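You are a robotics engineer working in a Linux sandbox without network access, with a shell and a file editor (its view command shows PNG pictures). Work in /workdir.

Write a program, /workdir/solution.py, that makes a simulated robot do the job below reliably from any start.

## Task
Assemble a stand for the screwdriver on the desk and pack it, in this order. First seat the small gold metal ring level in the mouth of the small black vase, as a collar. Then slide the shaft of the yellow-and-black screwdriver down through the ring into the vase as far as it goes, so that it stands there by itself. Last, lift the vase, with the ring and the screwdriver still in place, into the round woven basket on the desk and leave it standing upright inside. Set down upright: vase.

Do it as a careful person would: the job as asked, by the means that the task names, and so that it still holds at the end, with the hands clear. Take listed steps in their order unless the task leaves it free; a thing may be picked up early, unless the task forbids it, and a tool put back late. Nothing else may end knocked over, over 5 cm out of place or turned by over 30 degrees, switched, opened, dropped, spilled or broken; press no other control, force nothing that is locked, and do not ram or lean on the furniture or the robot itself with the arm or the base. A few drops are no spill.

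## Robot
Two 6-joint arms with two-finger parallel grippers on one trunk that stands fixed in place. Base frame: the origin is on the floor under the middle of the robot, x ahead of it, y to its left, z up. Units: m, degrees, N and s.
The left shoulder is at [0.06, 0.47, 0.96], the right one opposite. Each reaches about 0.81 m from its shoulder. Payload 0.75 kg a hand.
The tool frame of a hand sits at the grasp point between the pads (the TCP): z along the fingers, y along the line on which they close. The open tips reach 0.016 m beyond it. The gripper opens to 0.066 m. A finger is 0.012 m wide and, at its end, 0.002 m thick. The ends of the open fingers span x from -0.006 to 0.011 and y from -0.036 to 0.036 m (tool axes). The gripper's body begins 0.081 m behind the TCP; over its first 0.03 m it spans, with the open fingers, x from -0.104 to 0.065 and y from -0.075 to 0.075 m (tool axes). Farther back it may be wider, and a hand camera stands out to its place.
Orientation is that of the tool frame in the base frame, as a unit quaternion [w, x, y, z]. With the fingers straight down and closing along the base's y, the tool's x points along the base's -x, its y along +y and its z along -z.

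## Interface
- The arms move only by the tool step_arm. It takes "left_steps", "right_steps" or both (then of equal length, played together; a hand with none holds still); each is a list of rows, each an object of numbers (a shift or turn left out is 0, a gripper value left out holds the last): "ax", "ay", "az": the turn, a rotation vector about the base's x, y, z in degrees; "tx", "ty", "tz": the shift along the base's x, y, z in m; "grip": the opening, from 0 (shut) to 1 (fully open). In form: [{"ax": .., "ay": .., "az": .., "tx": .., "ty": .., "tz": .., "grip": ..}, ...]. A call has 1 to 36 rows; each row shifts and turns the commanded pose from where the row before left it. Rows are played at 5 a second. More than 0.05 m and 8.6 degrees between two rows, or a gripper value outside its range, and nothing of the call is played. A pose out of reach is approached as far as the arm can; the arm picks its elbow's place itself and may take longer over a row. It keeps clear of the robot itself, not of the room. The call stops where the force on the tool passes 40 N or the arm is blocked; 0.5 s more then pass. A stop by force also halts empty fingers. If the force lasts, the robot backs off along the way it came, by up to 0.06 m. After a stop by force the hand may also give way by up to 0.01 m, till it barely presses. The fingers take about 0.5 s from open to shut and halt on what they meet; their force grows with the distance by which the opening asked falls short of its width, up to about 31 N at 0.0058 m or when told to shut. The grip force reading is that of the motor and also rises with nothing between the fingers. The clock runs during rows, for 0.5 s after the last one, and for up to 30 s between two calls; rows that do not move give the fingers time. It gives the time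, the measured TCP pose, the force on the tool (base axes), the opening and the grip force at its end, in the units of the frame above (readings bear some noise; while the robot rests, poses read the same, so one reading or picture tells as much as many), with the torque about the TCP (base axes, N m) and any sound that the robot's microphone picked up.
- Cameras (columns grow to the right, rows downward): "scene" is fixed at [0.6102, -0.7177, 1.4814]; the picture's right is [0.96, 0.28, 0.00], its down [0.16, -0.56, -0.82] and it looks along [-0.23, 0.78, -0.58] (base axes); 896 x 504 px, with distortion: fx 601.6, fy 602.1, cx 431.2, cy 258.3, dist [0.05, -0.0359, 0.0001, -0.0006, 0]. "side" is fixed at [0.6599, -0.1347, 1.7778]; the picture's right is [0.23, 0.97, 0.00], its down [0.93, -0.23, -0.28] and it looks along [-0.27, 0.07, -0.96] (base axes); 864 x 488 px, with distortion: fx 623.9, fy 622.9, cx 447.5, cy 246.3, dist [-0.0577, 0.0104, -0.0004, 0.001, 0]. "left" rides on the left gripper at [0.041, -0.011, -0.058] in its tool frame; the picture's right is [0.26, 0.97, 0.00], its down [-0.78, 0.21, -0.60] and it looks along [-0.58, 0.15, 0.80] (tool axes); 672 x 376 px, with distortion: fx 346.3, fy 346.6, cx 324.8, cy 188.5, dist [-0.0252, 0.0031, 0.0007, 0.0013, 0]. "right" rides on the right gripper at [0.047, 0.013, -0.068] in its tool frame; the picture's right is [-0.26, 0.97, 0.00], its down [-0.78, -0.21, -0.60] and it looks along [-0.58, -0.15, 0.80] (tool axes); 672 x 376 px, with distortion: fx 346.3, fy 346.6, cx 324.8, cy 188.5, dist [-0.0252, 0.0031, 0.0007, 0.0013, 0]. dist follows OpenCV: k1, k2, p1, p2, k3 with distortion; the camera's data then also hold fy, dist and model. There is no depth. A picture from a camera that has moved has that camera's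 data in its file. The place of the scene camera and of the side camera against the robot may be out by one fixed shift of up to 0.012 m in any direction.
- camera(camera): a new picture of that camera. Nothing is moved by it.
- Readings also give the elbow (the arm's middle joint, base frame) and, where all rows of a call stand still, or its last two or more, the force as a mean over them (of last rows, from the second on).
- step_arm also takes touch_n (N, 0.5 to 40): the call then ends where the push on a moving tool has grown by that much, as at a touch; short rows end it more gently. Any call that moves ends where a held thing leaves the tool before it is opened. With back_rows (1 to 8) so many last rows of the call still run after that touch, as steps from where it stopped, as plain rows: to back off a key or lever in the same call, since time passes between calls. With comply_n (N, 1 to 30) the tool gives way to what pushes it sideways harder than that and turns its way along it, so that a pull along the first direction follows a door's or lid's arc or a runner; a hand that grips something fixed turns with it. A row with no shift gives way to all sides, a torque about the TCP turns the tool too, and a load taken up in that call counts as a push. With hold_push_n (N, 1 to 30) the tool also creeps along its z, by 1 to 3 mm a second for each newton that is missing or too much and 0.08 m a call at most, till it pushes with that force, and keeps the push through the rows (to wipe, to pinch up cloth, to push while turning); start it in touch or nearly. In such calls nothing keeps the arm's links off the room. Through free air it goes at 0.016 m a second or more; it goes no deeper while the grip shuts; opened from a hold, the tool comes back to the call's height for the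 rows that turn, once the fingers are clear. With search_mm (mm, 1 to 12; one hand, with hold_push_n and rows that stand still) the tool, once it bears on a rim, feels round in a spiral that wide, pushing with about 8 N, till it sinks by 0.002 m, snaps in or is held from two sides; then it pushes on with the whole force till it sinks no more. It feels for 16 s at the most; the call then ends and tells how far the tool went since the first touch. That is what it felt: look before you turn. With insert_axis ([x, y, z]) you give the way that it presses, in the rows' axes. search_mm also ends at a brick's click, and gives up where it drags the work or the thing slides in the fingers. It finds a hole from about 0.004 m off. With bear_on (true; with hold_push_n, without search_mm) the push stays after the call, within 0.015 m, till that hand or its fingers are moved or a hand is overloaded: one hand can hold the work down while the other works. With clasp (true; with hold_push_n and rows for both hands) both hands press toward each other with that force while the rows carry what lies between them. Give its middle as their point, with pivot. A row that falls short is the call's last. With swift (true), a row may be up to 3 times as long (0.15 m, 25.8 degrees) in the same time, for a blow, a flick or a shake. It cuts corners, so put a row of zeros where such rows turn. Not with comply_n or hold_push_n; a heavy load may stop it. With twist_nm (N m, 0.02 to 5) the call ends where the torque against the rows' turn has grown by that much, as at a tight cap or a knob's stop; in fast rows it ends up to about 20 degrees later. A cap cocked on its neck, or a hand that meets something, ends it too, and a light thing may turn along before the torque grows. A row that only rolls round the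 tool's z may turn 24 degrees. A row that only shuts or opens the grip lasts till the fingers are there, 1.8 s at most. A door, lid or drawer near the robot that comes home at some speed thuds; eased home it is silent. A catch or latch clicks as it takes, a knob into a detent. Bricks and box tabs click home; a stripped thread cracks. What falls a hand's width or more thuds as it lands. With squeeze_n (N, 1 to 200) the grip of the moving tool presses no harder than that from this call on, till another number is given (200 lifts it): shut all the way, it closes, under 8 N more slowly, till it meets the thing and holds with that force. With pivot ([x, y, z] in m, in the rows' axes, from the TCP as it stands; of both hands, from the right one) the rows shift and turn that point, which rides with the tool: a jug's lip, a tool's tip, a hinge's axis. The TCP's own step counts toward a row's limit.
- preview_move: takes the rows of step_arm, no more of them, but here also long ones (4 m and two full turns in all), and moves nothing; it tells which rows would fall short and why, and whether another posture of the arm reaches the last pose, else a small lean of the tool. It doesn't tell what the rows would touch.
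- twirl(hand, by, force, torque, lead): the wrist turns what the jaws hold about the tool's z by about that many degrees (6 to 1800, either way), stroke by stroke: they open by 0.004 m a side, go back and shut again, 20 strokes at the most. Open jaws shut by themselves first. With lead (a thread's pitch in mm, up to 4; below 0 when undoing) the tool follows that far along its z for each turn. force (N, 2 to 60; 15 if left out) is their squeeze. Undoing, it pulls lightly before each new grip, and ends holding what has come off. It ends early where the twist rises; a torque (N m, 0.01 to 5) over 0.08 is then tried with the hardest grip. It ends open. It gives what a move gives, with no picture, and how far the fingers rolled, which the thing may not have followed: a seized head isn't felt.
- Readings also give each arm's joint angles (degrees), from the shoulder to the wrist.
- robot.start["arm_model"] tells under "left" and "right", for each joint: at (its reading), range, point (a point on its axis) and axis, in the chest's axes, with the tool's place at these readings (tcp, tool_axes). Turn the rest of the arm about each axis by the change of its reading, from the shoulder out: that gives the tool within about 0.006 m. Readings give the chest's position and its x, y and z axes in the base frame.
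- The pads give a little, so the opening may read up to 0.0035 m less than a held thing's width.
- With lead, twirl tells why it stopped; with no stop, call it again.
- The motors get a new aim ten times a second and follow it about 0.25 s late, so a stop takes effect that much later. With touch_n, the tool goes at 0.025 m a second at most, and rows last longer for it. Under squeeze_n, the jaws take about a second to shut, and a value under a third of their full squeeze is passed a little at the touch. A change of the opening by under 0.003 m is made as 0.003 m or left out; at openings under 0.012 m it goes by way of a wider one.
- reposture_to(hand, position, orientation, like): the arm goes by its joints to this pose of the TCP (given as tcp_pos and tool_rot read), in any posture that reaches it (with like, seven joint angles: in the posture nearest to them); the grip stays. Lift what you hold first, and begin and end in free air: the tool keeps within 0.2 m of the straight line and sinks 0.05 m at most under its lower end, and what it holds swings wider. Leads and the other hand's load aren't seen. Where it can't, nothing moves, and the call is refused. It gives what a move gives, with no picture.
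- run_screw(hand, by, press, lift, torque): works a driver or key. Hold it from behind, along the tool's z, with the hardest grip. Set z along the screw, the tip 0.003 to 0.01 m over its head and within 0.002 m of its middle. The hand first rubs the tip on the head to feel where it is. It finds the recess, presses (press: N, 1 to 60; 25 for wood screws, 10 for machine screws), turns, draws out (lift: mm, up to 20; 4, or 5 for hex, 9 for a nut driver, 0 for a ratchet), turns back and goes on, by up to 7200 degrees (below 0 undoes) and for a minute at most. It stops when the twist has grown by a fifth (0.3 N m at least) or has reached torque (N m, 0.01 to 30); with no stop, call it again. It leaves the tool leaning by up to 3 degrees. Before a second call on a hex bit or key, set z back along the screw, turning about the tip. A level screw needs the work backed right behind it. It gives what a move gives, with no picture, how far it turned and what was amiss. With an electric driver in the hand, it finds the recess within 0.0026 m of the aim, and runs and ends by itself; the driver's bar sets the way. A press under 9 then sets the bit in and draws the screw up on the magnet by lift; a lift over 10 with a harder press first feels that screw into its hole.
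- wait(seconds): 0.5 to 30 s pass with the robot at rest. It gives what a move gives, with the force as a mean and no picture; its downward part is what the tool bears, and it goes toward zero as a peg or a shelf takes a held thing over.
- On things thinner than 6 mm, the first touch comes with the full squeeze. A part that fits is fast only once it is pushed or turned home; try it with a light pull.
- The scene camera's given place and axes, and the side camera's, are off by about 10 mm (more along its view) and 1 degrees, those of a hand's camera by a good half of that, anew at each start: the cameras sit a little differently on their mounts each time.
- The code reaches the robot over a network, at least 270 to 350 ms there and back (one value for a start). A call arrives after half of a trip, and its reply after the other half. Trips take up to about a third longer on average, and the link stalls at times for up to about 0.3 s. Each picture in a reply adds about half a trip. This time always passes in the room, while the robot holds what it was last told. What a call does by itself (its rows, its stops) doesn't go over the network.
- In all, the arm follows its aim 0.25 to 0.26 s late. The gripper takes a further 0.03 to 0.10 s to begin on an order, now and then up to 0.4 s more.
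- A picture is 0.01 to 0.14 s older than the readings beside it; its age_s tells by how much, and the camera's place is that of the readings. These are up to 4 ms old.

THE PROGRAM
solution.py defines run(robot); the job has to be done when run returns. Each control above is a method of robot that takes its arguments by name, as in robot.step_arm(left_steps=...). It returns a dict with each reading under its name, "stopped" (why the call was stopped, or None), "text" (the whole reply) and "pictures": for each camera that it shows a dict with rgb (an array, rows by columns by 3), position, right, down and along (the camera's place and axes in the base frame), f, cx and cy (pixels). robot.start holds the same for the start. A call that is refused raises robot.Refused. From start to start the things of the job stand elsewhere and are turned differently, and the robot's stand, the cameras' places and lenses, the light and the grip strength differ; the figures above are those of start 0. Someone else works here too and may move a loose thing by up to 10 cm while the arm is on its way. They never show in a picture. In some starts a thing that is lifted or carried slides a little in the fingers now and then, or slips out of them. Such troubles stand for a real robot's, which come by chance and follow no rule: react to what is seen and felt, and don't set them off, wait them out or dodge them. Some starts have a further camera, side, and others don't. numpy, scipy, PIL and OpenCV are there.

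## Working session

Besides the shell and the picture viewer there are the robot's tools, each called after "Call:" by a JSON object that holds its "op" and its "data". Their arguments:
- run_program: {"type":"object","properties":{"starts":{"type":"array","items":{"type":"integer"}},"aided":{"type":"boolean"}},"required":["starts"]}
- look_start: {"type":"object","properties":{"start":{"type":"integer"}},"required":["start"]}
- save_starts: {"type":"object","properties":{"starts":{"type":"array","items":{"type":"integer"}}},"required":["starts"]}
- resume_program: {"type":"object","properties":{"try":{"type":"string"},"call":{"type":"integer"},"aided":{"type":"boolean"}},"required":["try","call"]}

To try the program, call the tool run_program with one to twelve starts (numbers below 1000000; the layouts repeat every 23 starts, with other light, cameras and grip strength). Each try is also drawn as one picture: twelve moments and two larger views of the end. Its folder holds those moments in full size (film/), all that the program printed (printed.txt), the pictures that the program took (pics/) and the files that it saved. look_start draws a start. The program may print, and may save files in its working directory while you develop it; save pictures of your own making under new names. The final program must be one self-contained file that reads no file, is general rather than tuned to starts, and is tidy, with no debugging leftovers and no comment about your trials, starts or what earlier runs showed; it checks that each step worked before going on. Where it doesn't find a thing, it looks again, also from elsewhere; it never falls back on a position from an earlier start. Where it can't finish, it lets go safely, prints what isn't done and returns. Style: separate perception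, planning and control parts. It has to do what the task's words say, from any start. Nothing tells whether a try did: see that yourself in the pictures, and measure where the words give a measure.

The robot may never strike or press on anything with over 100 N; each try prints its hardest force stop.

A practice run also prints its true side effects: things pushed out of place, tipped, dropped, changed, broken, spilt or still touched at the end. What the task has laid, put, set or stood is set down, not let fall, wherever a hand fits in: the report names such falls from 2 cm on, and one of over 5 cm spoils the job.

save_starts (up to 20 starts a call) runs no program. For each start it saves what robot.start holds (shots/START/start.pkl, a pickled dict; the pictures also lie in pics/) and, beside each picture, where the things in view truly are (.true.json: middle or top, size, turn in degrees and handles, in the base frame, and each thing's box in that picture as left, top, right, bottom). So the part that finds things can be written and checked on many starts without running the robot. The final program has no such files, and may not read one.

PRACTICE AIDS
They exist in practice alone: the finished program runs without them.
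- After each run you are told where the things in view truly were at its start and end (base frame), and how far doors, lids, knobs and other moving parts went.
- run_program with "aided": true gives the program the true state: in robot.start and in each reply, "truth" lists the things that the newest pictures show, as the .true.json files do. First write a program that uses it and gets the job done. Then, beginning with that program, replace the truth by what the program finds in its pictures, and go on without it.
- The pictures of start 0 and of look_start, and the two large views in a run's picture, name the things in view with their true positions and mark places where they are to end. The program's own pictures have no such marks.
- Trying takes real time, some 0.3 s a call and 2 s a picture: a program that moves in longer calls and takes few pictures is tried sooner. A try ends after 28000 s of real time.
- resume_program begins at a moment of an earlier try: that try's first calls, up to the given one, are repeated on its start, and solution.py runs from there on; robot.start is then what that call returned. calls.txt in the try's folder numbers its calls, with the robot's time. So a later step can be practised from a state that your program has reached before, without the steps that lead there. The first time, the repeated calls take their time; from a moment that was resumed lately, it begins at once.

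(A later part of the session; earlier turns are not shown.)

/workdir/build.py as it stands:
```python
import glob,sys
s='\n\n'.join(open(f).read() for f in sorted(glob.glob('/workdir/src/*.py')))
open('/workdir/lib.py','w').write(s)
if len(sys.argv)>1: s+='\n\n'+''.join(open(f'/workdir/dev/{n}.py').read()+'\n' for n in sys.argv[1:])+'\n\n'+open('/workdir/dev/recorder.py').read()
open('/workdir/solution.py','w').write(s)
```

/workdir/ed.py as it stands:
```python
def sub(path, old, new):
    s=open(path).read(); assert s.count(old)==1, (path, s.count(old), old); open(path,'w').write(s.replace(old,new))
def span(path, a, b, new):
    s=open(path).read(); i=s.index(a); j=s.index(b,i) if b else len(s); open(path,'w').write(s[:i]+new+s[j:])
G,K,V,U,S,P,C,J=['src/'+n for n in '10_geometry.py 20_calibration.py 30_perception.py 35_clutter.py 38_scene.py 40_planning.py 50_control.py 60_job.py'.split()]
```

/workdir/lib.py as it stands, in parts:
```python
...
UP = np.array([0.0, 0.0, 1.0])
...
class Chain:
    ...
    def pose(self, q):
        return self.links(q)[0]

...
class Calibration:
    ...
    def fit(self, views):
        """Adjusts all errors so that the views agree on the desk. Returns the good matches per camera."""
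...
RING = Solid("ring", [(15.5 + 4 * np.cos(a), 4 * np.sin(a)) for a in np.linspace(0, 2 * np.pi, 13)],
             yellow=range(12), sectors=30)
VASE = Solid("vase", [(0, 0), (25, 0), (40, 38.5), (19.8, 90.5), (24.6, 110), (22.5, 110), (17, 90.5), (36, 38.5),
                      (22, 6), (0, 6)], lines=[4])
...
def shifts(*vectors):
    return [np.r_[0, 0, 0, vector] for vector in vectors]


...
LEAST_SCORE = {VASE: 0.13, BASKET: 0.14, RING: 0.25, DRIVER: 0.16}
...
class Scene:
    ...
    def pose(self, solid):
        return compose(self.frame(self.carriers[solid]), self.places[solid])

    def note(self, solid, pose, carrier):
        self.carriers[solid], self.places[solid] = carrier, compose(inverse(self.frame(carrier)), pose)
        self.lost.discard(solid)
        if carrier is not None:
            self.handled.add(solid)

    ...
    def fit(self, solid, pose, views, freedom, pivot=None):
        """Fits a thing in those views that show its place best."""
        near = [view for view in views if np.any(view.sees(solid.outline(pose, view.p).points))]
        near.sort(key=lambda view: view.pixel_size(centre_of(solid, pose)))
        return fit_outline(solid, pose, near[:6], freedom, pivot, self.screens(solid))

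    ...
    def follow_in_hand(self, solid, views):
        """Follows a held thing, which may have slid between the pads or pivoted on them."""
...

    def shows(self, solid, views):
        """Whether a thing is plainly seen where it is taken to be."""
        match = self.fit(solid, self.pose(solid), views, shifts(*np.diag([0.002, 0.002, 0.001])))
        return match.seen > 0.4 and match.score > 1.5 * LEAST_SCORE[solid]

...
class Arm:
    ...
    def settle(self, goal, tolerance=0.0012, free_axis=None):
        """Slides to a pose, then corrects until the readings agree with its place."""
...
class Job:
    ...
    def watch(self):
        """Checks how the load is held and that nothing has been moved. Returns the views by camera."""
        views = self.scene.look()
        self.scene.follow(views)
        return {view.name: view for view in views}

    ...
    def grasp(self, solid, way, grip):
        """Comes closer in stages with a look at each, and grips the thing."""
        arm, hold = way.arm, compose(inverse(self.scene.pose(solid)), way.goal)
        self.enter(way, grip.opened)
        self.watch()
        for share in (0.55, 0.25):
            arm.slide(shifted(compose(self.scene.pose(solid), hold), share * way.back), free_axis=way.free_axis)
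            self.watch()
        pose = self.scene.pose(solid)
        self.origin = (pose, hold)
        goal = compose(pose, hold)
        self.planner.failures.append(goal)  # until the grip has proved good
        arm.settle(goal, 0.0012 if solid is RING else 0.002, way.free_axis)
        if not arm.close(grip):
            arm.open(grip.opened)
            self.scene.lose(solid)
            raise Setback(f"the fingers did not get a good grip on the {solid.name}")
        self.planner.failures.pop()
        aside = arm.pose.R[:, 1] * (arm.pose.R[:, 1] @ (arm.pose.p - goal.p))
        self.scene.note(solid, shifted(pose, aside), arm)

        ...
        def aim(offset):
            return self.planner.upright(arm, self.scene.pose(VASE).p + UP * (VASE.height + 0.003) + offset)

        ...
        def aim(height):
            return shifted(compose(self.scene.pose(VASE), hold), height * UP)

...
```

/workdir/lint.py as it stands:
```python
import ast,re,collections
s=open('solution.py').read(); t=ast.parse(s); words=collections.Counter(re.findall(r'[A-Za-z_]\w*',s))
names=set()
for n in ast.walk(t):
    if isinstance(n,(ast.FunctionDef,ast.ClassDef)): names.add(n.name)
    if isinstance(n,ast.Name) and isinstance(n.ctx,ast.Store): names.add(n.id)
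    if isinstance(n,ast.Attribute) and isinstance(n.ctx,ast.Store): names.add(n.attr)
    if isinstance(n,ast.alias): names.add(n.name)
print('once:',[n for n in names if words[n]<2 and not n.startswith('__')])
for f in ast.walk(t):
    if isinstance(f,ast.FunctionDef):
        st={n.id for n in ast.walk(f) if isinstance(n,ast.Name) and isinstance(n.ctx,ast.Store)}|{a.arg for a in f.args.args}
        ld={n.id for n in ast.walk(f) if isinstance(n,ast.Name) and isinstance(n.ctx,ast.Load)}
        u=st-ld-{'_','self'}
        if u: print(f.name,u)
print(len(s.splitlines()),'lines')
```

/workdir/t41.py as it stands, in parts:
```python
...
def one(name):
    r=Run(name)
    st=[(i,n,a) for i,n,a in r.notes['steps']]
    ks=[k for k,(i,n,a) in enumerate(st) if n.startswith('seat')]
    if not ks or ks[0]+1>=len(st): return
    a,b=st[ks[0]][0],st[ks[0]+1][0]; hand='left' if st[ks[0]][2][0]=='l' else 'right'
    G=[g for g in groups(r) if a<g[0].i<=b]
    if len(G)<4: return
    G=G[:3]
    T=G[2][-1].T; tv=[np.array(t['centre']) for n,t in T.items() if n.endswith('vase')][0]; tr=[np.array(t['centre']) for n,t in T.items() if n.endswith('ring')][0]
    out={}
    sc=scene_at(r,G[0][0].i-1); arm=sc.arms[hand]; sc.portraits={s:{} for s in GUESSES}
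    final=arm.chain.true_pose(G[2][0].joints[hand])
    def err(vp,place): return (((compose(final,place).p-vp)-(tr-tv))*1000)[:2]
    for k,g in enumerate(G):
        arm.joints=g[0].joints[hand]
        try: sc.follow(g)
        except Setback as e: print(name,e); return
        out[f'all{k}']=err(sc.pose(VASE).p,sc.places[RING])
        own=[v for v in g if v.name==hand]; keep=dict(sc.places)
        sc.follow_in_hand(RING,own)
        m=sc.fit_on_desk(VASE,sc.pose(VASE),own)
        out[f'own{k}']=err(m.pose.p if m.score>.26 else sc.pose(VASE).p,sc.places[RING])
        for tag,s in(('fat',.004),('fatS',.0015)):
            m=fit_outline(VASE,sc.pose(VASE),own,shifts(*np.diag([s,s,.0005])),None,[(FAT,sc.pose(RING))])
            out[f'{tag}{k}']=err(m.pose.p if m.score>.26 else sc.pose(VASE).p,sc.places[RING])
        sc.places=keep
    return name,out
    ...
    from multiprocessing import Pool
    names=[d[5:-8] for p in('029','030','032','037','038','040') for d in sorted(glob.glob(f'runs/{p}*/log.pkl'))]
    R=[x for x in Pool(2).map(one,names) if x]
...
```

Call:
{"op": "run_program", "data": {"starts": [97,104,105,106,107,108,109,110], "aided": true}}

```text
start 97: the program ran to its end; ended at 327 s after 214 calls; force stops 0; side effects: none; picture: runs/047_start97/film.png
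truly, at the start (base frame, m): throwing ring middle [0.35, 0.06, 0.805], turned 0.0 degrees; clay vase middle [0.32, 0.18, 0.855], turned 0.0 degrees; cross screwdriver middle [0.48, -0.02, 0.815], turned 0.0 degrees; coiled basket middle [0.455, -0.145, 0.835], turned -2.0 degrees; clay hen middle [0.33, 0.34, 0.848], turned -90.0 degrees; display turntable switch middle [0.436, 0.16, 0.846], turned to -0.0 degrees (shut 0.0, open 36.0); display turntable plate middle [0.56, 0.23, 0.841], turned to 0.0 degrees (shut 0.0, open 360.0); voice fader middle [0.352, -0.27, 0.85], slid to 0.0 (shut 0.0, open 0.064); display turntable middle [0.54, 0.23, 0.817], turned -90.0 degrees; keys fader middle [0.352, -0.326, 0.85], slid to 0.0 (shut 0.0, open 0.064); voice bass knob middle [0.46, -0.27, 0.85], turned to 130.0 degrees (shut 0.0, open 260.0); voice treble knob middle [0.512, -0.27, 0.85], turned to 130.0 degrees (shut 0.0, open 260.0); keys bass knob middle [0.46, -0.326, 0.85], turned to 130.0 degrees (shut 0.0, open 260.0); tape fader middle [0.352, -0.382, 0.85], slid to 0.0 (shut 0.0, open 0.064); keys treble knob middle [0.512, -0.326, 0.85], turned to 130.0 degrees (shut 0.0, open 260.0); voice gain knob middle [0.564, -0.27, 0.85], turned to 0.0 degrees (shut 0.0, open 260.0)
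truly, at the end (base frame, m): throwing ring middle [0.456, -0.147, 0.913], turned -31.0 degrees; clay vase middle [0.456, -0.147, 0.86], turned -31.0 degrees; cross screwdriver middle [0.455, -0.146, 0.914], turned 28.0 degrees; coiled basket middle [0.455, -0.145, 0.835], turned -2.0 degrees; voice fader middle [0.352, -0.27, 0.85], slid to 0.0 (shut 0.0, open 0.064); keys fader middle [0.352, -0.326, 0.85], slid to 0.0 (shut 0.0, open 0.064); tape fader middle [0.352, -0.382, 0.85], slid to 0.0 (shut 0.0, open 0.064); clay hen middle [0.33, 0.34, 0.848], turned -90.0 degrees; main fader middle [0.352, -0.438, 0.85], slid to 0.0 (shut 0.0, open 0.064); voice bass knob middle [0.46, -0.27, 0.85], turned to 130.0 degrees (shut 0.0, open 260.0); keys bass knob middle [0.46, -0.326, 0.85], turned to 130.0 degrees (shut 0.0, open 260.0); display turntable switch middle [0.436, 0.16, 0.846], turned to -0.0 degrees (shut 0.0, open 36.0); tape bass knob middle [0.46, -0.382, 0.85], turned to 130.0 degrees (shut 0.0, open 260.0); record button middle [0.36, -0.495, 0.844], slid to -0.0 (shut 0.0, open 0.003); voice treble knob middle [0.512, -0.27, 0.85], turned to 130.0 degrees (shut 0.0, open 260.0); sound mixer middle [0.46, -0.38, 0.946], turned -90.0 degrees
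truly, parts that move: display turntable switch turns from 0 (shut) to 36 (open) degrees: -0 at the start, -0 to -0 on the way, -0 at the end; display turntable plate turns from 0 (shut) to 360 (open) degrees: 0 at the start, 0 to 0 on the way, 0 at the end; voice fader slides from 0 (shut) to 64 (open) mm: 0 at the start, 0 to 0 on the way, 0 at the end; keys fader slides from 0 (shut) to 64 (open) mm: 0 at the start, 0 to 0 on the way, 0 at the end; voice bass knob turns from 0 (shut) to 260 (open) degrees: 130 at the start, 130 to 130 on the way, 130 at the end; voice treble knob turns from 0 (shut) to 260 (open) degrees: 130 at the start, 130 to 130 on the way, 130 at the end; keys bass knob turns from 0 (shut) to 260 (open) degrees: 130 at the start, 130 to 130 on the way, 130 at the end; tape fader slides from 0 (shut) to 64 (open) mm: 0 at the start, 0 to 0 on the way, 0 at the end
214 Done: the vase stands in the basket, with the ring and the screwdriver in place.
2:get_ 42:take-r 64:seat-l 86:leve 101:take-s 123:stan-r 158:take-v 185:pack-r 209:chec

start 104: the program ran to its end; ended at 322 s after 215 calls; force stops 0; side effects: none; picture: runs/047_start104/film.png
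truly, at the start (base frame, m): throwing ring middle [0.45, 0.01, 0.805], turned 0.0 degrees; clay vase middle [0.42, 0.13, 0.855], turned 0.0 degrees; cross screwdriver middle [0.58, -0.07, 0.815], turned 0.0 degrees; coiled basket middle [0.469, -0.179, 0.835], turned 179.0 degrees; clay hen middle [0.43, 0.29, 0.848], turned -90.0 degrees; display turntable switch middle [0.536, 0.11, 0.846], turned to -0.0 degrees (shut 0.0, open 36.0); voice fader middle [0.452, -0.32, 0.85], slid to 0.0 (shut 0.0, open 0.064); keys fader middle [0.452, -0.376, 0.85], slid to 0.0 (shut 0.0, open 0.064); voice bass knob middle [0.56, -0.32, 0.85], turned to 130.0 degrees (shut 0.0, open 260.0)
truly, at the end (base frame, m): throwing ring middle [0.469, -0.178, 0.913], turned -24.0 degrees; clay vase middle [0.469, -0.178, 0.86], turned -24.0 degrees; cross screwdriver middle [0.466, -0.178, 0.914], turned 145.0 degrees; coiled basket middle [0.469, -0.179, 0.835], turned 179.0 degrees; voice fader middle [0.452, -0.32, 0.85], slid to 0.0 (shut 0.0, open 0.064); clay hen middle [0.43, 0.29, 0.848], turned -90.0 degrees; keys fader middle [0.452, -0.376, 0.85], slid to 0.0 (shut 0.0, open 0.064); tape fader middle [0.452, -0.432, 0.85], slid to 0.0 (shut 0.0, open 0.064); main fader middle [0.452, -0.488, 0.85], slid to 0.0 (shut 0.0, open 0.064)
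truly, parts that move: display turntable switch turns from 0 (shut) to 36 (open) degrees: -0 at the start, -0 to -0 on the way, -0 at the end; voice fader slides from 0 (shut) to 64 (open) mm: 0 at the start, 0 to 0 on the way, 0 at the end; keys fader slides from 0 (shut) to 64 (open) mm: 0 at the start, 0 to 0 on the way, 0 at the end; voice bass knob turns from 0 (shut) to 260 (open) degrees: 130 at the start, 130 to 130 on the way, 130 at the end; display turntable plate turns from 0 (shut) to 360 (open) degrees: 0 at the start, 0 to 0 on the way, 0 at the end; voice treble knob turns from 0 (shut) to 260 (open) degrees: 130 at the start, 130 to 130 on the way, 130 at the end; keys bass knob turns from 0 (shut) to 260 (open) degrees: 130 at the start, 130 to 130 on the way, 130 at the end; voice gain knob turns from 0 (shut) to 260 (open) degrees: 0 at the start, 0 to 0 on the way, 0 at the end
215 Done: the vase stands in the basket, with the ring and the screwdriver in place.
2:get_ 42:take-r 65:seat-l 93:leve 110:take-s 132:stan-r 160:take-v 187:pack-r 210:chec

start 105: the program ran to its end; ended at 316 s after 208 calls; force stops 0; side effects: none; picture: runs/047_start105/film.png
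truly, at the start (base frame, m): throwing ring middle [0.4, 0.01, 0.805], turned 0.0 degrees; clay vase middle [0.37, 0.13, 0.855], turned 0.0 degrees; cross screwdriver middle [0.53, -0.07, 0.815], turned 0.0 degrees; coiled basket middle [0.541, -0.181, 0.835], turned 179.0 degrees; display turntable switch middle [0.486, 0.11, 0.846], turned to -0.0 degrees (shut 0.0, open 36.0); clay hen middle [0.38, 0.29, 0.848], turned -90.0 degrees; voice fader middle [0.402, -0.32, 0.85], slid to 0.0 (shut 0.0, open 0.064); keys fader middle [0.402, -0.376, 0.85], slid to 0.0 (shut 0.0, open 0.064); voice bass knob middle [0.51, -0.32, 0.85], turned to 130.0 degrees (shut 0.0, open 260.0); voice treble knob middle [0.562, -0.32, 0.85], turned to 130.0 degrees (shut 0.0, open 260.0); keys bass knob middle [0.51, -0.376, 0.85], turned to 130.0 degrees (shut 0.0, open 260.0)
truly, at the end (base frame, m): throwing ring middle [0.542, -0.183, 0.913], turned -31.0 degrees; clay vase middle [0.542, -0.183, 0.86], turned -31.0 degrees; cross screwdriver middle [0.541, -0.187, 0.914], turned -96.0 degrees; coiled basket middle [0.541, -0.181, 0.835], turned 179.0 degrees; voice fader middle [0.402, -0.32, 0.85], slid to 0.0 (shut 0.0, open 0.064); clay hen middle [0.38, 0.29, 0.848], turned -90.0 degrees; keys fader middle [0.402, -0.376, 0.85], slid to 0.0 (shut 0.0, open 0.064); tape fader middle [0.402, -0.432, 0.85], slid to 0.0 (shut 0.0, open 0.064); main fader middle [0.402, -0.488, 0.85], slid to 0.0 (shut 0.0, open 0.064); voice bass knob middle [0.51, -0.32, 0.85], turned to 130.0 degrees (shut 0.0, open 260.0); keys bass knob middle [0.51, -0.376, 0.85], turned to 130.0 degrees (shut 0.0, open 260.0); display turntable switch middle [0.486, 0.11, 0.846], turned to -0.0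 degrees (shut 0.0, open 36.0)
truly, parts that move: display turntable switch turns from 0 (shut) to 36 (open) degrees: -0 at the start, -0 to -0 on the way, -0 at the end; voice fader slides from 0 (shut) to 64 (open) mm: 0 at the start, 0 to 0 on the way, 0 at the end; keys fader slides from 0 (shut) to 64 (open) mm: 0 at the start, 0 to 0 on the way, 0 at the end; voice bass knob turns from 0 (shut) to 260 (open) degrees: 130 at the start, 130 to 130 on the way, 130 at the end; voice treble knob turns from 0 (shut) to 260 (open) degrees: 130 at the start, 130 to 130 on the way, 130 at the end; keys bass knob turns from 0 (shut) to 260 (open) degrees: 130 at the start, 130 to 130 on the way, 130 at the end; tape bass knob turns from 0 (shut) to 260 (open) degrees: 130 at the start, 130 to 130 on the way, 130 at the end; display turntable plate turns from 0 (shut) to 360 (open) degrees: 0 at the start, 0 to 0 on the way, 0 at the end
208 Done: the vase stands in the basket, with the ring and the screwdriver in place.
2:get_ 42:take-r 68:seat-l 90:leve 104:take-s 126:stan-r 153:take-v 178:pack-r 203:chec

start 106: the program ran to its end; ended at 340 s after 220 calls; force stops 0; side effects: none; picture: runs/047_start106/film.png
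truly, at the start (base frame, m): throwing ring middle [0.4, 0.06, 0.805], turned 0.0 degrees; clay vase middle [0.37, 0.18, 0.855], turned 0.0 degrees; cross screwdriver middle [0.53, -0.02, 0.815], turned 0.0 degrees; coiled basket middle [0.469, -0.144, 0.835], turned -175.0 degrees; clay hen middle [0.38, 0.34, 0.848], turned -90.0 degrees; display turntable switch middle [0.486, 0.16, 0.846], turned to -0.0 degrees (shut 0.0, open 36.0); voice fader middle [0.402, -0.27, 0.85], slid to 0.0 (shut 0.0, open 0.064); display turntable plate middle [0.61, 0.23, 0.841], turned to 0.0 degrees (shut 0.0, open 360.0); display turntable middle [0.59, 0.23, 0.817], turned -90.0 degrees; keys fader middle [0.402, -0.326, 0.85], slid to 0.0 (shut 0.0, open 0.064); voice bass knob middle [0.51, -0.27, 0.85], turned to 130.0 degrees (shut 0.0, open 260.0); tape fader middle [0.402, -0.382, 0.85], slid to 0.0 (shut 0.0, open 0.064); keys bass knob middle [0.51, -0.326, 0.85], turned to 130.0 degrees (shut 0.0, open 260.0); voice treble knob middle [0.562, -0.27, 0.85], turned to 130.0 degrees (shut 0.0, open 260.0)
truly, at the end (base frame, m): throwing ring middle [0.469, -0.146, 0.916], turned 0.0 degrees; clay vase middle [0.469, -0.146, 0.86], turned -26.0 degrees; cross screwdriver middle [0.467, -0.148, 0.917], turned -68.0 degrees; coiled basket middle [0.469, -0.144, 0.835], turned -175.0 degrees; voice fader middle [0.402, -0.27, 0.85], slid to 0.0 (shut 0.0, open 0.064); keys fader middle [0.402, -0.326, 0.85], slid to 0.0 (shut 0.0, open 0.064); tape fader middle [0.402, -0.382, 0.85], slid to 0.0 (shut 0.0, open 0.064); clay hen middle [0.38, 0.34, 0.848], turned -90.0 degrees; main fader middle [0.402, -0.438, 0.85], slid to 0.0 (shut 0.0, open 0.064); voice bass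 knob middle [0.51, -0.27, 0.85], turned to 130.0 degrees (shut 0.0, open 260.0); keys bass knob middle [0.51, -0.326, 0.85], turned to 130.0 degrees (shut 0.0, open 260.0); record button middle [0.41, -0.495, 0.844], slid to -0.0 (shut 0.0, open 0.003); display turntable switch middle [0.486, 0.16, 0.846], turned to -0.0 degrees (shut 0.0, open 36.0); tape bass knob middle [0.51, -0.382, 0.85], turned to 130.0 degrees (shut 0.0, open 260.0); sound mixer middle [0.51, -0.38, 0.946], turned -90.0 degrees; main bass knob middle [0.51, -0.438, 0.85], turned to 130.0 degrees (shut 0.0, open 260.0)
truly, parts that move: display turntable switch turns from 0 (shut) to 36 (open) degrees: -0 at the start, -0 to -0 on the way, -0 at the end; voice fader slides from 0 (shut) to 64 (open) mm: 0 at the start, 0 to 0 on the way, 0 at the end; display turntable plate turns from 0 (shut) to 360 (open) degrees: 0 at the start, 0 to 0 on the way, 0 at the end; keys fader slides from 0 (shut) to 64 (open) mm: 0 at the start, 0 to 0 on the way, 0 at the end; voice bass knob turns from 0 (shut) to 260 (open) degrees: 130 at the start, 130 to 130 on the way, 130 at the end; tape fader slides from 0 (shut) to 64 (open) mm: 0 at the start, 0 to 0 on the way, 0 at the end; keys bass knob turns from 0 (shut) to 260 (open) degrees: 130 at the start, 130 to 130 on the way, 130 at the end; voice treble knob turns from 0 (shut) to 260 (open) degrees: 130 at the start, 130 to 130 on the way, 130 at the end
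220 Done: the vase stands in the basket, with the ring and the screwdriver in place.
2:get_ 42:take-r 64:seat-l 93:leve 107:take-s 130:stan-l 161:take-v 192:pack-r 215:chec

start 107: the program ran to its end; ended at 343 s after 214 calls; force stops 0; side effects: none; picture: runs/047_start107/film.png
truly, at the start (base frame, m): throwing ring middle [0.4, 0.01, 0.805], turned 0.0 degrees; clay vase middle [0.37, 0.13, 0.855], turned 0.0 degrees; cross screwdriver middle [0.53, -0.07, 0.815], turned 0.0 degrees; coiled basket middle [0.38, -0.187, 0.835], turned -170.0 degrees; display turntable switch middle [0.486, 0.11, 0.846], turned to -0.0 degrees (shut 0.0, open 36.0); clay hen middle [0.38, 0.29, 0.848], turned -90.0 degrees; voice fader middle [0.402, -0.32, 0.85], slid to 0.0 (shut 0.0, open 0.064); keys fader middle [0.402, -0.376, 0.85], slid to 0.0 (shut 0.0, open 0.064); voice bass knob middle [0.51, -0.32, 0.85], turned to 130.0 degrees (shut 0.0, open 260.0); display turntable middle [0.59, 0.18, 0.817], turned -90.0 degrees; display turntable plate middle [0.61, 0.18, 0.841], turned to 0.0 degrees (shut 0.0, open 360.0)
truly, at the end (base frame, m): throwing ring middle [0.382, -0.188, 0.913], turned -20.0 degrees; clay vase middle [0.382, -0.188, 0.86], turned -20.0 degrees; cross screwdriver middle [0.381, -0.191, 0.914], turned -141.0 degrees; coiled basket middle [0.38, -0.187, 0.835], turned -170.0 degrees; voice fader middle [0.402, -0.32, 0.85], slid to 0.0 (shut 0.0, open 0.064); clay hen middle [0.38, 0.29, 0.848], turned -90.0 degrees; keys fader middle [0.402, -0.376, 0.85], slid to 0.0 (shut 0.0, open 0.064); tape fader middle [0.402, -0.432, 0.85], slid to 0.0 (shut 0.0, open 0.064); main fader middle [0.402, -0.488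, 0.85], slid to 0.0 (shut 0.0, open 0.064); voice bass knob middle [0.51, -0.32, 0.85], turned to 130.0 degrees (shut 0.0, open 260.0); keys bass knob middle [0.51, -0.376, 0.85], turned to 130.0 degrees (shut 0.0, open 260.0); display turntable switch middle [0.486, 0.11, 0.846], turned to -0.0 degrees (shut 0.0, open 36.0)
truly, parts that move: display turntable switch turns from 0 (shut) to 36 (open) degrees: -0 at the start, -0 to -0 on the way, -0 at the end; voice fader slides from 0 (shut) to 64 (open) mm: 0 at the start, 0 to 0 on the way, 0 at the end; keys fader slides from 0 (shut) to 64 (open) mm: 0 at the start, 0 to 0 on the way, 0 at the end; voice bass knob turns from 0 (shut) to 260 (open) degrees: 130 at the start, 130 to 130 on the way, 130 at the end; display turntable plate turns from 0 (shut) to 360 (open) degrees: 0 at the start, 0 to 0 on the way, 0 at the end; tape fader slides from 0 (shut) to 64 (open) mm: 0 at the start, 0 to 0 on the way, 0 at the end; main fader slides from 0 (shut) to 64 (open) mm: 0 at the start, 0 to 0 on the way, 0 at the end; keys bass knob turns from 0 (shut) to 260 (open) degrees: 130 at the start, 130 to 130 on the way, 130 at the end
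214 Done: the vase stands in the basket, with the ring and the screwdriver in place.
2:get_ 42:take-r 65:seat-l 93:leve 108:take-s 130:stan-r 160:take-v 185:pack-r 209:chec

start 108: the program ran to its end; ended at 321 s after 209 calls; force stops 0; side effects: none; picture: runs/047_start108/film.png
truly, at the start (base frame, m): throwing ring middle [0.4, 0.01, 0.805], turned 0.0 degrees; clay vase middle [0.37, 0.13, 0.855], turned 0.0 degrees; cross screwdriver middle [0.53, -0.07, 0.815], turned 0.0 degrees; coiled basket middle [0.388, -0.188, 0.835], turned 179.0 degrees; clay hen middle [0.38, 0.29, 0.848], turned -90.0 degrees; display turntable switch middle [0.486, 0.11, 0.846], turned to -0.0 degrees (shut 0.0, open 36.0); voice fader middle [0.402, -0.32, 0.85], slid to 0.0 (shut 0.0, open 0.064); keys fader middle [0.402, -0.376, 0.85], slid to 0.0 (shut 0.0, open 0.064); display turntable plate middle [0.61, 0.18, 0.841], turned to 0.0 degrees (shut 0.0, open 360.0); display turntable middle [0.59, 0.18, 0.817], turned -90.0 degrees; voice bass knob middle [0.51, -0.32, 0.85], turned to 130.0 degrees (shut 0.0, open 260.0); tape fader middle [0.402, -0.432, 0.85], slid to 0.0 (shut 0.0, open 0.064); voice treble knob middle [0.562, -0.32, 0.85], turned to 130.0 degrees (shut 0.0, open 260.0); keys bass knob middle [0.51, -0.376, 0.85], turned to 130.0 degrees (shut 0.0, open 260.0)
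truly, at the end (base frame, m): throwing ring middle [0.39, -0.186, 0.913], turned -20.0 degrees; clay vase middle [0.39, -0.186, 0.86], turned -20.0 degrees; cross screwdriver middle [0.386, -0.187, 0.914], turned -166.0 degrees; coiled basket middle [0.388, -0.188, 0.835], turned 179.0 degrees; voice fader middle [0.402, -0.32, 0.85], slid to 0.0 (shut 0.0, open 0.064); keys fader middle [0.402, -0.376, 0.85], slid to 0.0 (shut 0.0, open 0.064); clay hen middle [0.38, 0.29, 0.848], turned -90.0 degrees; tape fader middle [0.402, -0.432, 0.85], slid to 0.0 (shut 0.0, open 0.064); main fader middle [0.402, -0.488, 0.85], slid to 0.0 (shut 0.0, open 0.064); voice bass knob middle [0.51, -0.32, 0.85], turned to 130.0 degrees (shut 0.0, open 260.0); keys bass knob middle [0.51, -0.376, 0.85], turned to 130.0 degrees (shut 0.0, open 260.0); tape bass knob middle [0.51, -0.432, 0.85], turned to 130.0 degrees (shut 0.0, open 260.0); display turntable switch middle [0.486, 0.11, 0.846], turned to -0.0 degrees (shut 0.0, open 36.0); record button middle [0.41, -0.545, 0.844], slid to -0.0 (shut 0.0, open 0.003); voice treble knob middle [0.562, -0.32, 0.85], turned to 130.0 degrees (shut 0.0, open 260.0)
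truly, parts that move: display turntable switch turns from 0 (shut) to 36 (open) degrees: -0 at the start, -0 to -0 on the way, -0 at the end; voice fader slides from 0 (shut) to 64 (open) mm: 0 at the start, 0 to 0 on the way, 0 at the end; keys fader slides from 0 (shut) to 64 (open) mm: 0 at the start, 0 to 0 on the way, 0 at the end; display turntable plate turns from 0 (shut) to 360 (open) degrees: 0 at the start, 0 to 0 on the way, 0 at the end; voice bass knob turns from 0 (shut) to 260 (open) degrees: 130 at the start, 130 to 130 on the way, 130 at the end; tape fader slides from 0 (shut) to 64 (open) mm: 0 at the start, 0 to 0 on the way, 0 at the end; voice treble knob turns from 0 (shut) to 260 (open) degrees: 130 at the start, 130 to 130 on the way, 130 at the end; keys bass knob turns from 0 (shut) to 260 (open) degrees: 130 at the start, 130 to 130 on the way, 130 at the end
209 Done: the vase stands in the basket, with the ring and the screwdriver in place.
2:get_ 42:take-r 64:seat-l 86:leve 103:take-s 125:stan-r 156:take-v 180:pack-r 204:chec

start 109: the program ran to its end; ended at 334 s after 216 calls; force stops 0; side effects: none; picture: runs/047_start109/film.png
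truly, at the start (base frame, m): throwing ring middle [0.35, 0.06, 0.805], turned 0.0 degrees; clay vase middle [0.32, 0.18, 0.855], turned 0.0 degrees; cross screwdriver middle [0.48, -0.02, 0.815], turned 0.0 degrees; coiled basket middle [0.367, -0.136, 0.835], turned 173.0 degrees; clay hen middle [0.33, 0.34, 0.848], turned -90.0 degrees; voice fader middle [0.352, -0.27, 0.85], slid to 0.0 (shut 0.0, open 0.064); display turntable switch middle [0.436, 0.16, 0.846], turned to -0.0 degrees (shut 0.0, open 36.0); voice bass knob middle [0.46, -0.27, 0.85], turned to 130.0 degrees (shut 0.0, open 260.0); keys fader middle [0.352, -0.326, 0.85], slid to 0.0 (shut 0.0, open 0.064); voice treble knob middle [0.512, -0.27, 0.85], turned to 130.0 degrees (shut 0.0, open 260.0); keys bass knob middle [0.46, -0.326, 0.85], turned to 130.0 degrees (shut 0.0, open 260.0); display turntable plate middle [0.56, 0.23, 0.841], turned to 0.0 degrees (shut 0.0, open 360.0); display turntable middle [0.54, 0.23, 0.817], turned -90.0 degrees; tape fader middle [0.352, -0.382, 0.85], slid to 0.0 (shut 0.0, open 0.064); voice gain knob middle [0.564, -0.27, 0.85], turned to 0.0 degrees (shut 0.0, open 260.0); keys treble knob middle [0.512, -0.326, 0.85], turned to 130.0 degrees (shut 0.0, open 260.0)
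truly, at the end (base frame, m): throwing ring middle [0.367, -0.135, 0.913], turned -19.0 degrees; clay vase middle [0.367, -0.135, 0.86], turned -19.0 degrees; cross screwdriver middle [0.362, -0.138, 0.915], turned -135.0 degrees; coiled basket middle [0.367, -0.136, 0.835], turned 173.0 degrees; voice fader middle [0.352, -0.27, 0.85], slid to 0.0 (shut 0.0, open 0.064); keys fader middle [0.352, -0.326, 0.85], slid to 0.0 (shut 0.0, open 0.064); tape fader middle [0.352, -0.382, 0.85], slid to 0.0 (shut 0.0, open 0.064); clay hen middle [0.33, 0.34, 0.848], turned -90.0 degrees; main fader middle [0.352, -0.438, 0.85], slid to 0.0 (shut 0.0, open 0.064); voice bass knob middle [0.46, -0.27, 0.85], turned to 130.0 degrees (shut 0.0, open 260.0); keys bass knob middle [0.46, -0.326, 0.85], turned to 130.0 degrees (shut 0.0, open 260.0); tape bass knob middle [0.46, -0.382, 0.85], turned to 130.0 degrees (shut 0.0, open 260.0); display turntable switch middle [0.436, 0.16, 0.846], turned to -0.0 degrees (shut 0.0, open 36.0); record button middle [0.36, -0.495, 0.844], slid to -0.0 (shut 0.0, open 0.003); voice treble knob middle [0.512, -0.27, 0.85], turned to 130.0 degrees (shut 0.0, open 260.0); sound mixer middle [0.46, -0.38, 0.946], turned -90.0 degrees
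truly, parts that move: voice fader slides from 0 (shut) to 64 (open) mm: 0 at the start, 0 to 0 on the way, 0 at the end; display turntable switch turns from 0 (shut) to 36 (open) degrees: -0 at the start, -0 to -0 on the way, -0 at the end; voice bass knob turns from 0 (shut) to 260 (open) degrees: 130 at the start, 130 to 130 on the way, 130 at the end; keys fader slides from 0 (shut) to 64 (open) mm: 0 at the start, 0 to 0 on the way, 0 at the end; voice treble knob turns from 0 (shut) to 260 (open) degrees: 130 at the start, 130 to 130 on the way, 130 at the end; keys bass knob turns from 0 (shut) to 260 (open) degrees: 130 at the start, 130 to 130 on the way, 130 at the end; display turntable plate turns from 0 (shut) to 360 (open) degrees: 0 at the start, 0 to 0 on the way, 0 at the end; tape fader slides from 0 (shut) to 64 (open) mm: 0 at the start, 0 to 0 on the way, 0 at the end
216 Done: the vase stands in the basket, with the ring and the screwdriver in place.
2:get_ 42:take-r 67:seat-l 91:leve 105:take-s 127:stan-r 160:take-v 188:pack-r 211:chec

start 110: the program ran to its end; ended at 339 s after 223 calls; force stops 0; side effects: none; picture: runs/047_start110/film.png
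truly, at the start (base frame, m): throwing ring middle [0.45, 0.06, 0.805], turned 0.0 degrees; clay vase middle [0.42, 0.18, 0.855], turned 0.0 degrees; cross screwdriver middle [0.58, -0.02, 0.815], turned 0.0 degrees; coiled basket middle [0.424, -0.144, 0.835], turned 93.0 degrees; clay hen middle [0.43, 0.34, 0.848], turned -90.0 degrees; display turntable switch middle [0.536, 0.16, 0.846], turned to -0.0 degrees (shut 0.0, open 36.0); voice fader middle [0.452, -0.27, 0.85], slid to 0.0 (shut 0.0, open 0.064); keys fader middle [0.452, -0.326, 0.85], slid to 0.0 (shut 0.0, open 0.064); voice bass knob middle [0.56, -0.27, 0.85], turned to 130.0 degrees (shut 0.0, open 260.0); display turntable middle [0.64, 0.23, 0.817], turned -90.0 degrees; display turntable plate middle [0.66, 0.23, 0.841], turned to 0.0 degrees (shut 0.0, open 360.0); tape fader middle [0.452, -0.382, 0.85], slid to 0.0 (shut 0.0, open 0.064)
truly, at the end (base frame, m): throwing ring middle [0.422, -0.141, 0.915], turned -26.0 degrees; clay vase middle [0.422, -0.141, 0.86], turned -20.0 degrees; cross screwdriver middle [0.425, -0.138, 0.916], turned 59.0 degrees; coiled basket middle [0.424, -0.144, 0.835], turned 93.0 degrees; voice fader middle [0.452, -0.27, 0.85], slid to 0.0 (shut 0.0, open 0.064); keys fader middle [0.452, -0.326, 0.85], slid to 0.0 (shut 0.0, open 0.064); tape fader middle [0.452, -0.382, 0.85], slid to 0.0 (shut 0.0, open 0.064); clay hen middle [0.43, 0.34, 0.848], turned -90.0 degrees; main fader middle [0.452, -0.438, 0.85], slid to 0.0 (shut 0.0, open 0.064); record button middle [0.46, -0.495, 0.844], slid to -0.0 (shut 0.0, open 0.003); voice bass knob middle [0.56, -0.27, 0.85], turned to 130.0 degrees (shut 0.0, open 260.0); keys bass knob middle [0.56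, -0.326, 0.85], turned to 130.0 degrees (shut 0.0, open 260.0)
truly, parts that move: display turntable switch turns from 0 (shut) to 36 (open) degrees: -0 at the start, -0 to -0 on the way, -0 at the end; voice fader slides from 0 (shut) to 64 (open) mm: 0 at the start, 0 to 0 on the way, 0 at the end; keys fader slides from 0 (shut) to 64 (open) mm: 0 at the start, 0 to 0 on the way, 0 at the end; voice bass knob turns from 0 (shut) to 260 (open) degrees: 130 at the start, 130 to 130 on the way, 130 at the end; display turntable plate turns from 0 (shut) to 360 (open) degrees: 0 at the start, 0 to 0 on the way, 0 at the end; tape fader slides from 0 (shut) to 64 (open) mm: 0 at the start, 0 to 0 on the way, 0 at the end; main fader slides from 0 (shut) to 64 (open) mm: 0 at the start, 0 to 0 on the way, 0 at the end; record button slides from 0 (shut) to 3 (open) mm: -0 at the start, -0 to -0 on the way, -0 at the end
110 Setback: the screwdriver is no longer where it was.
223 Done: the vase stands in the basket, with the ring and the screwdriver in place.
2:get_ 42:take-r 64:seat-l 86:leve 100:take-s 111:find 116:take-s 138:stan-l 165:take-v 189:pack-l 218:chec
```

```bash
cd /workdir && python3 ev.py 047
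```

```text
047_start104 88:ring moved [ 0.001  0.    -0.009] leve(r43) take-s(r2) 133:scre slid [-0.004 -0.003  0.   ] take-v(r2) chec(r2) 215:"Done: the vase stands in the b" end tilts 0 2 89
047_start105 85:ring moved [-0.001  0.001 -0.006] leve(r11) take-s(r1) 127:scre slid [-0.008 -0.002 -0.001] take-v(r1) chec(r1) 208:"Done: the vase stands in the b" end tilts 0 1 86
047_start106 88:ring moved [ 0.     0.    -0.007] leve(r16) take-s(r1) 131:scre slid [ 0.002 -0.007 -0.003] take-v(r1) 186:vase slid [ 0.    -0.006 -0.   ] chec(r1) 220:"Done: the vase stands in the b" end tilts 0 1 93
047_start107 88:ring moved [-0.001  0.001 -0.007] leve(r15) take-s(r1) 131:scre slid [-0.01  -0.006  0.002] take-v(r1) chec(r1) 214:"Done: the vase stands in the b" end tilts 0 1 86
047_start108 81:ring moved [ 0.     0.    -0.009] leve(r1) take-s(r1) 126:scre slid [ 0.005 -0.002  0.003] take-v(r1) chec(r1) 209:"Done: the vase stands in the b" end tilts 0 1 87
047_start109 86:ring moved [ 0.    -0.001 -0.009] leve(r2) take-s(r0) take-v(r0) chec(r0) 216:"Done: the vase stands in the b" end tilts 0 0 78
047_start110 81:ring moved [ 0.     0.    -0.008] leve(r9) take-s(r1) 106:scre moved [0.039 0.045 0.   ] 110:"the screwdriver is no longer wh" take-s(r1) take-v(r0) chec(r0) 223:"Done: the vase stands in the b" end tilts 0 0 86
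047_start97 81:ring moved [ 0.003  0.002 -0.007] leve(r16) take-s(r1) 124:scre slid [-0.001 -0.005  0.001] take-v(r1) chec(r1) 214:"Done: the vase stands in the b" end tilts 0 1 97
```

```bash
cd /workdir && for p in 029 030 032 037 038 040 047; do echo -n "$p: "; python3 ev.py $p | grep -o -E "^[0-9_a-z]+ .*" | sed -E 's/^[^(]*leve\(r([0-9]+)\).*/\1/' | cut -c1-3 | tr '\n' ' '; echo; done
sed -i "s/for p in('029','030','032','037','038','040')/for p in sys.argv[1:]/; s/(('fat',.004),('fatS',.0015))/(('S',.0015),('fatS',.0015))/; s/\[(FAT,sc.pose(RING))\]/[(FAT if tag[0]=='f' else RING,sc.pose(RING))]/" t41.py; OMP_NUM_THREADS=1 python3 t41.py 047 040_start96
```

```text
029: 27 23 10 9 8 1 
030: 4 6 11 20 1 6 14 1 5 4 
032: 4 2 2 4 3 8 11 2 
037: 1 3 1 6 3 5 5 3 
038: 5 1 5 5 1 4 4 6 16 0 
040: 5 5 5 0 72 2 5 5 
047: 43 11 16 15 1 2 9 16 
                all0  own0    S0 fatS0  all1  own1    S1 fatS1  all2  own2    S2 fatS2
047_start104     1.3   1.3   1.3   1.3   1.3   0.9   0.9   1.0   1.1   0.7   0.7   0.7
047_start105     1.4   0.6   0.6   0.6   1.3   0.5   0.5   0.5   1.4   0.3   0.2   0.2
047_start106     2.0   1.8   1.8   1.8   1.8   1.3   1.3   1.4   1.8   1.3   1.3   1.2
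047_start107     1.4   0.6   0.6   1.0   1.9   0.9   0.9   1.0   1.9   0.6   0.7   0.7
047_start108     0.3   0.3   0.3   0.3   0.1   0.4   0.4   0.5   0.3   0.2   0.2   0.2
047_start109     0.3   0.5   0.5   0.5   0.5   0.6   0.6   0.5   0.1   0.4   0.4   0.4
047_start110     1.3   0.9   0.8   0.7   0.8   0.8   0.8   0.9   0.8   0.2   0.2   0.2
047_start97      0.6   0.7   0.7   0.7   0.7   0.6   0.6   0.6   0.7   0.4   0.4   0.4
040_start96      1.3   1.1   1.1   1.1   3.1   3.2   3.2   1.8   1.7   9.6   0.9   0.9
mean             1.1   0.9   0.8   0.9   1.3   1.0   1.0   0.9   1.1   1.5   0.6   0.6
max              2.0   1.8   1.8   1.8   3.1   3.2   3.2   1.8   1.9   9.6   1.3   1.2
```

```bash
cd /workdir && cat > e1.py <<'E'
from ed import *
sub(J,'''        self.watch()
        arm.settle(aim(0.003 * UP), 0.001)''','''        close_up = [self.watch()[arm.hand]]
        self.scene.follow_in_hand(RING, close_up)
        self.scene.refine(VASE, close_up)
        arm.settle(aim(0.003 * UP), 0.001)''')
sub(S,'''    def shows(self, solid, views):''','''    def refine(self, solid, views):
        """Corrects the place of a thing on the desk by the last millimetres, if the views show it plainly."""
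        old = self.pose(solid)
        match = self.fit(solid, old, views, shifts(*np.diag([0.0015, 0.0015, 0.0005])))
        if match.score > 2 * LEAST_SCORE[solid] and np.linalg.norm(match.pose.p - old.p) < 0.0035:
            self.note(solid, match.pose, None)

    def shows(self, solid, views):''')
E
python3 e1.py; python3 build.py; awk 'length>120' src/*.py; python3 lint.py; python3 build.py log
```

```text
once: ['numpy', 'run']
1838 lines
```

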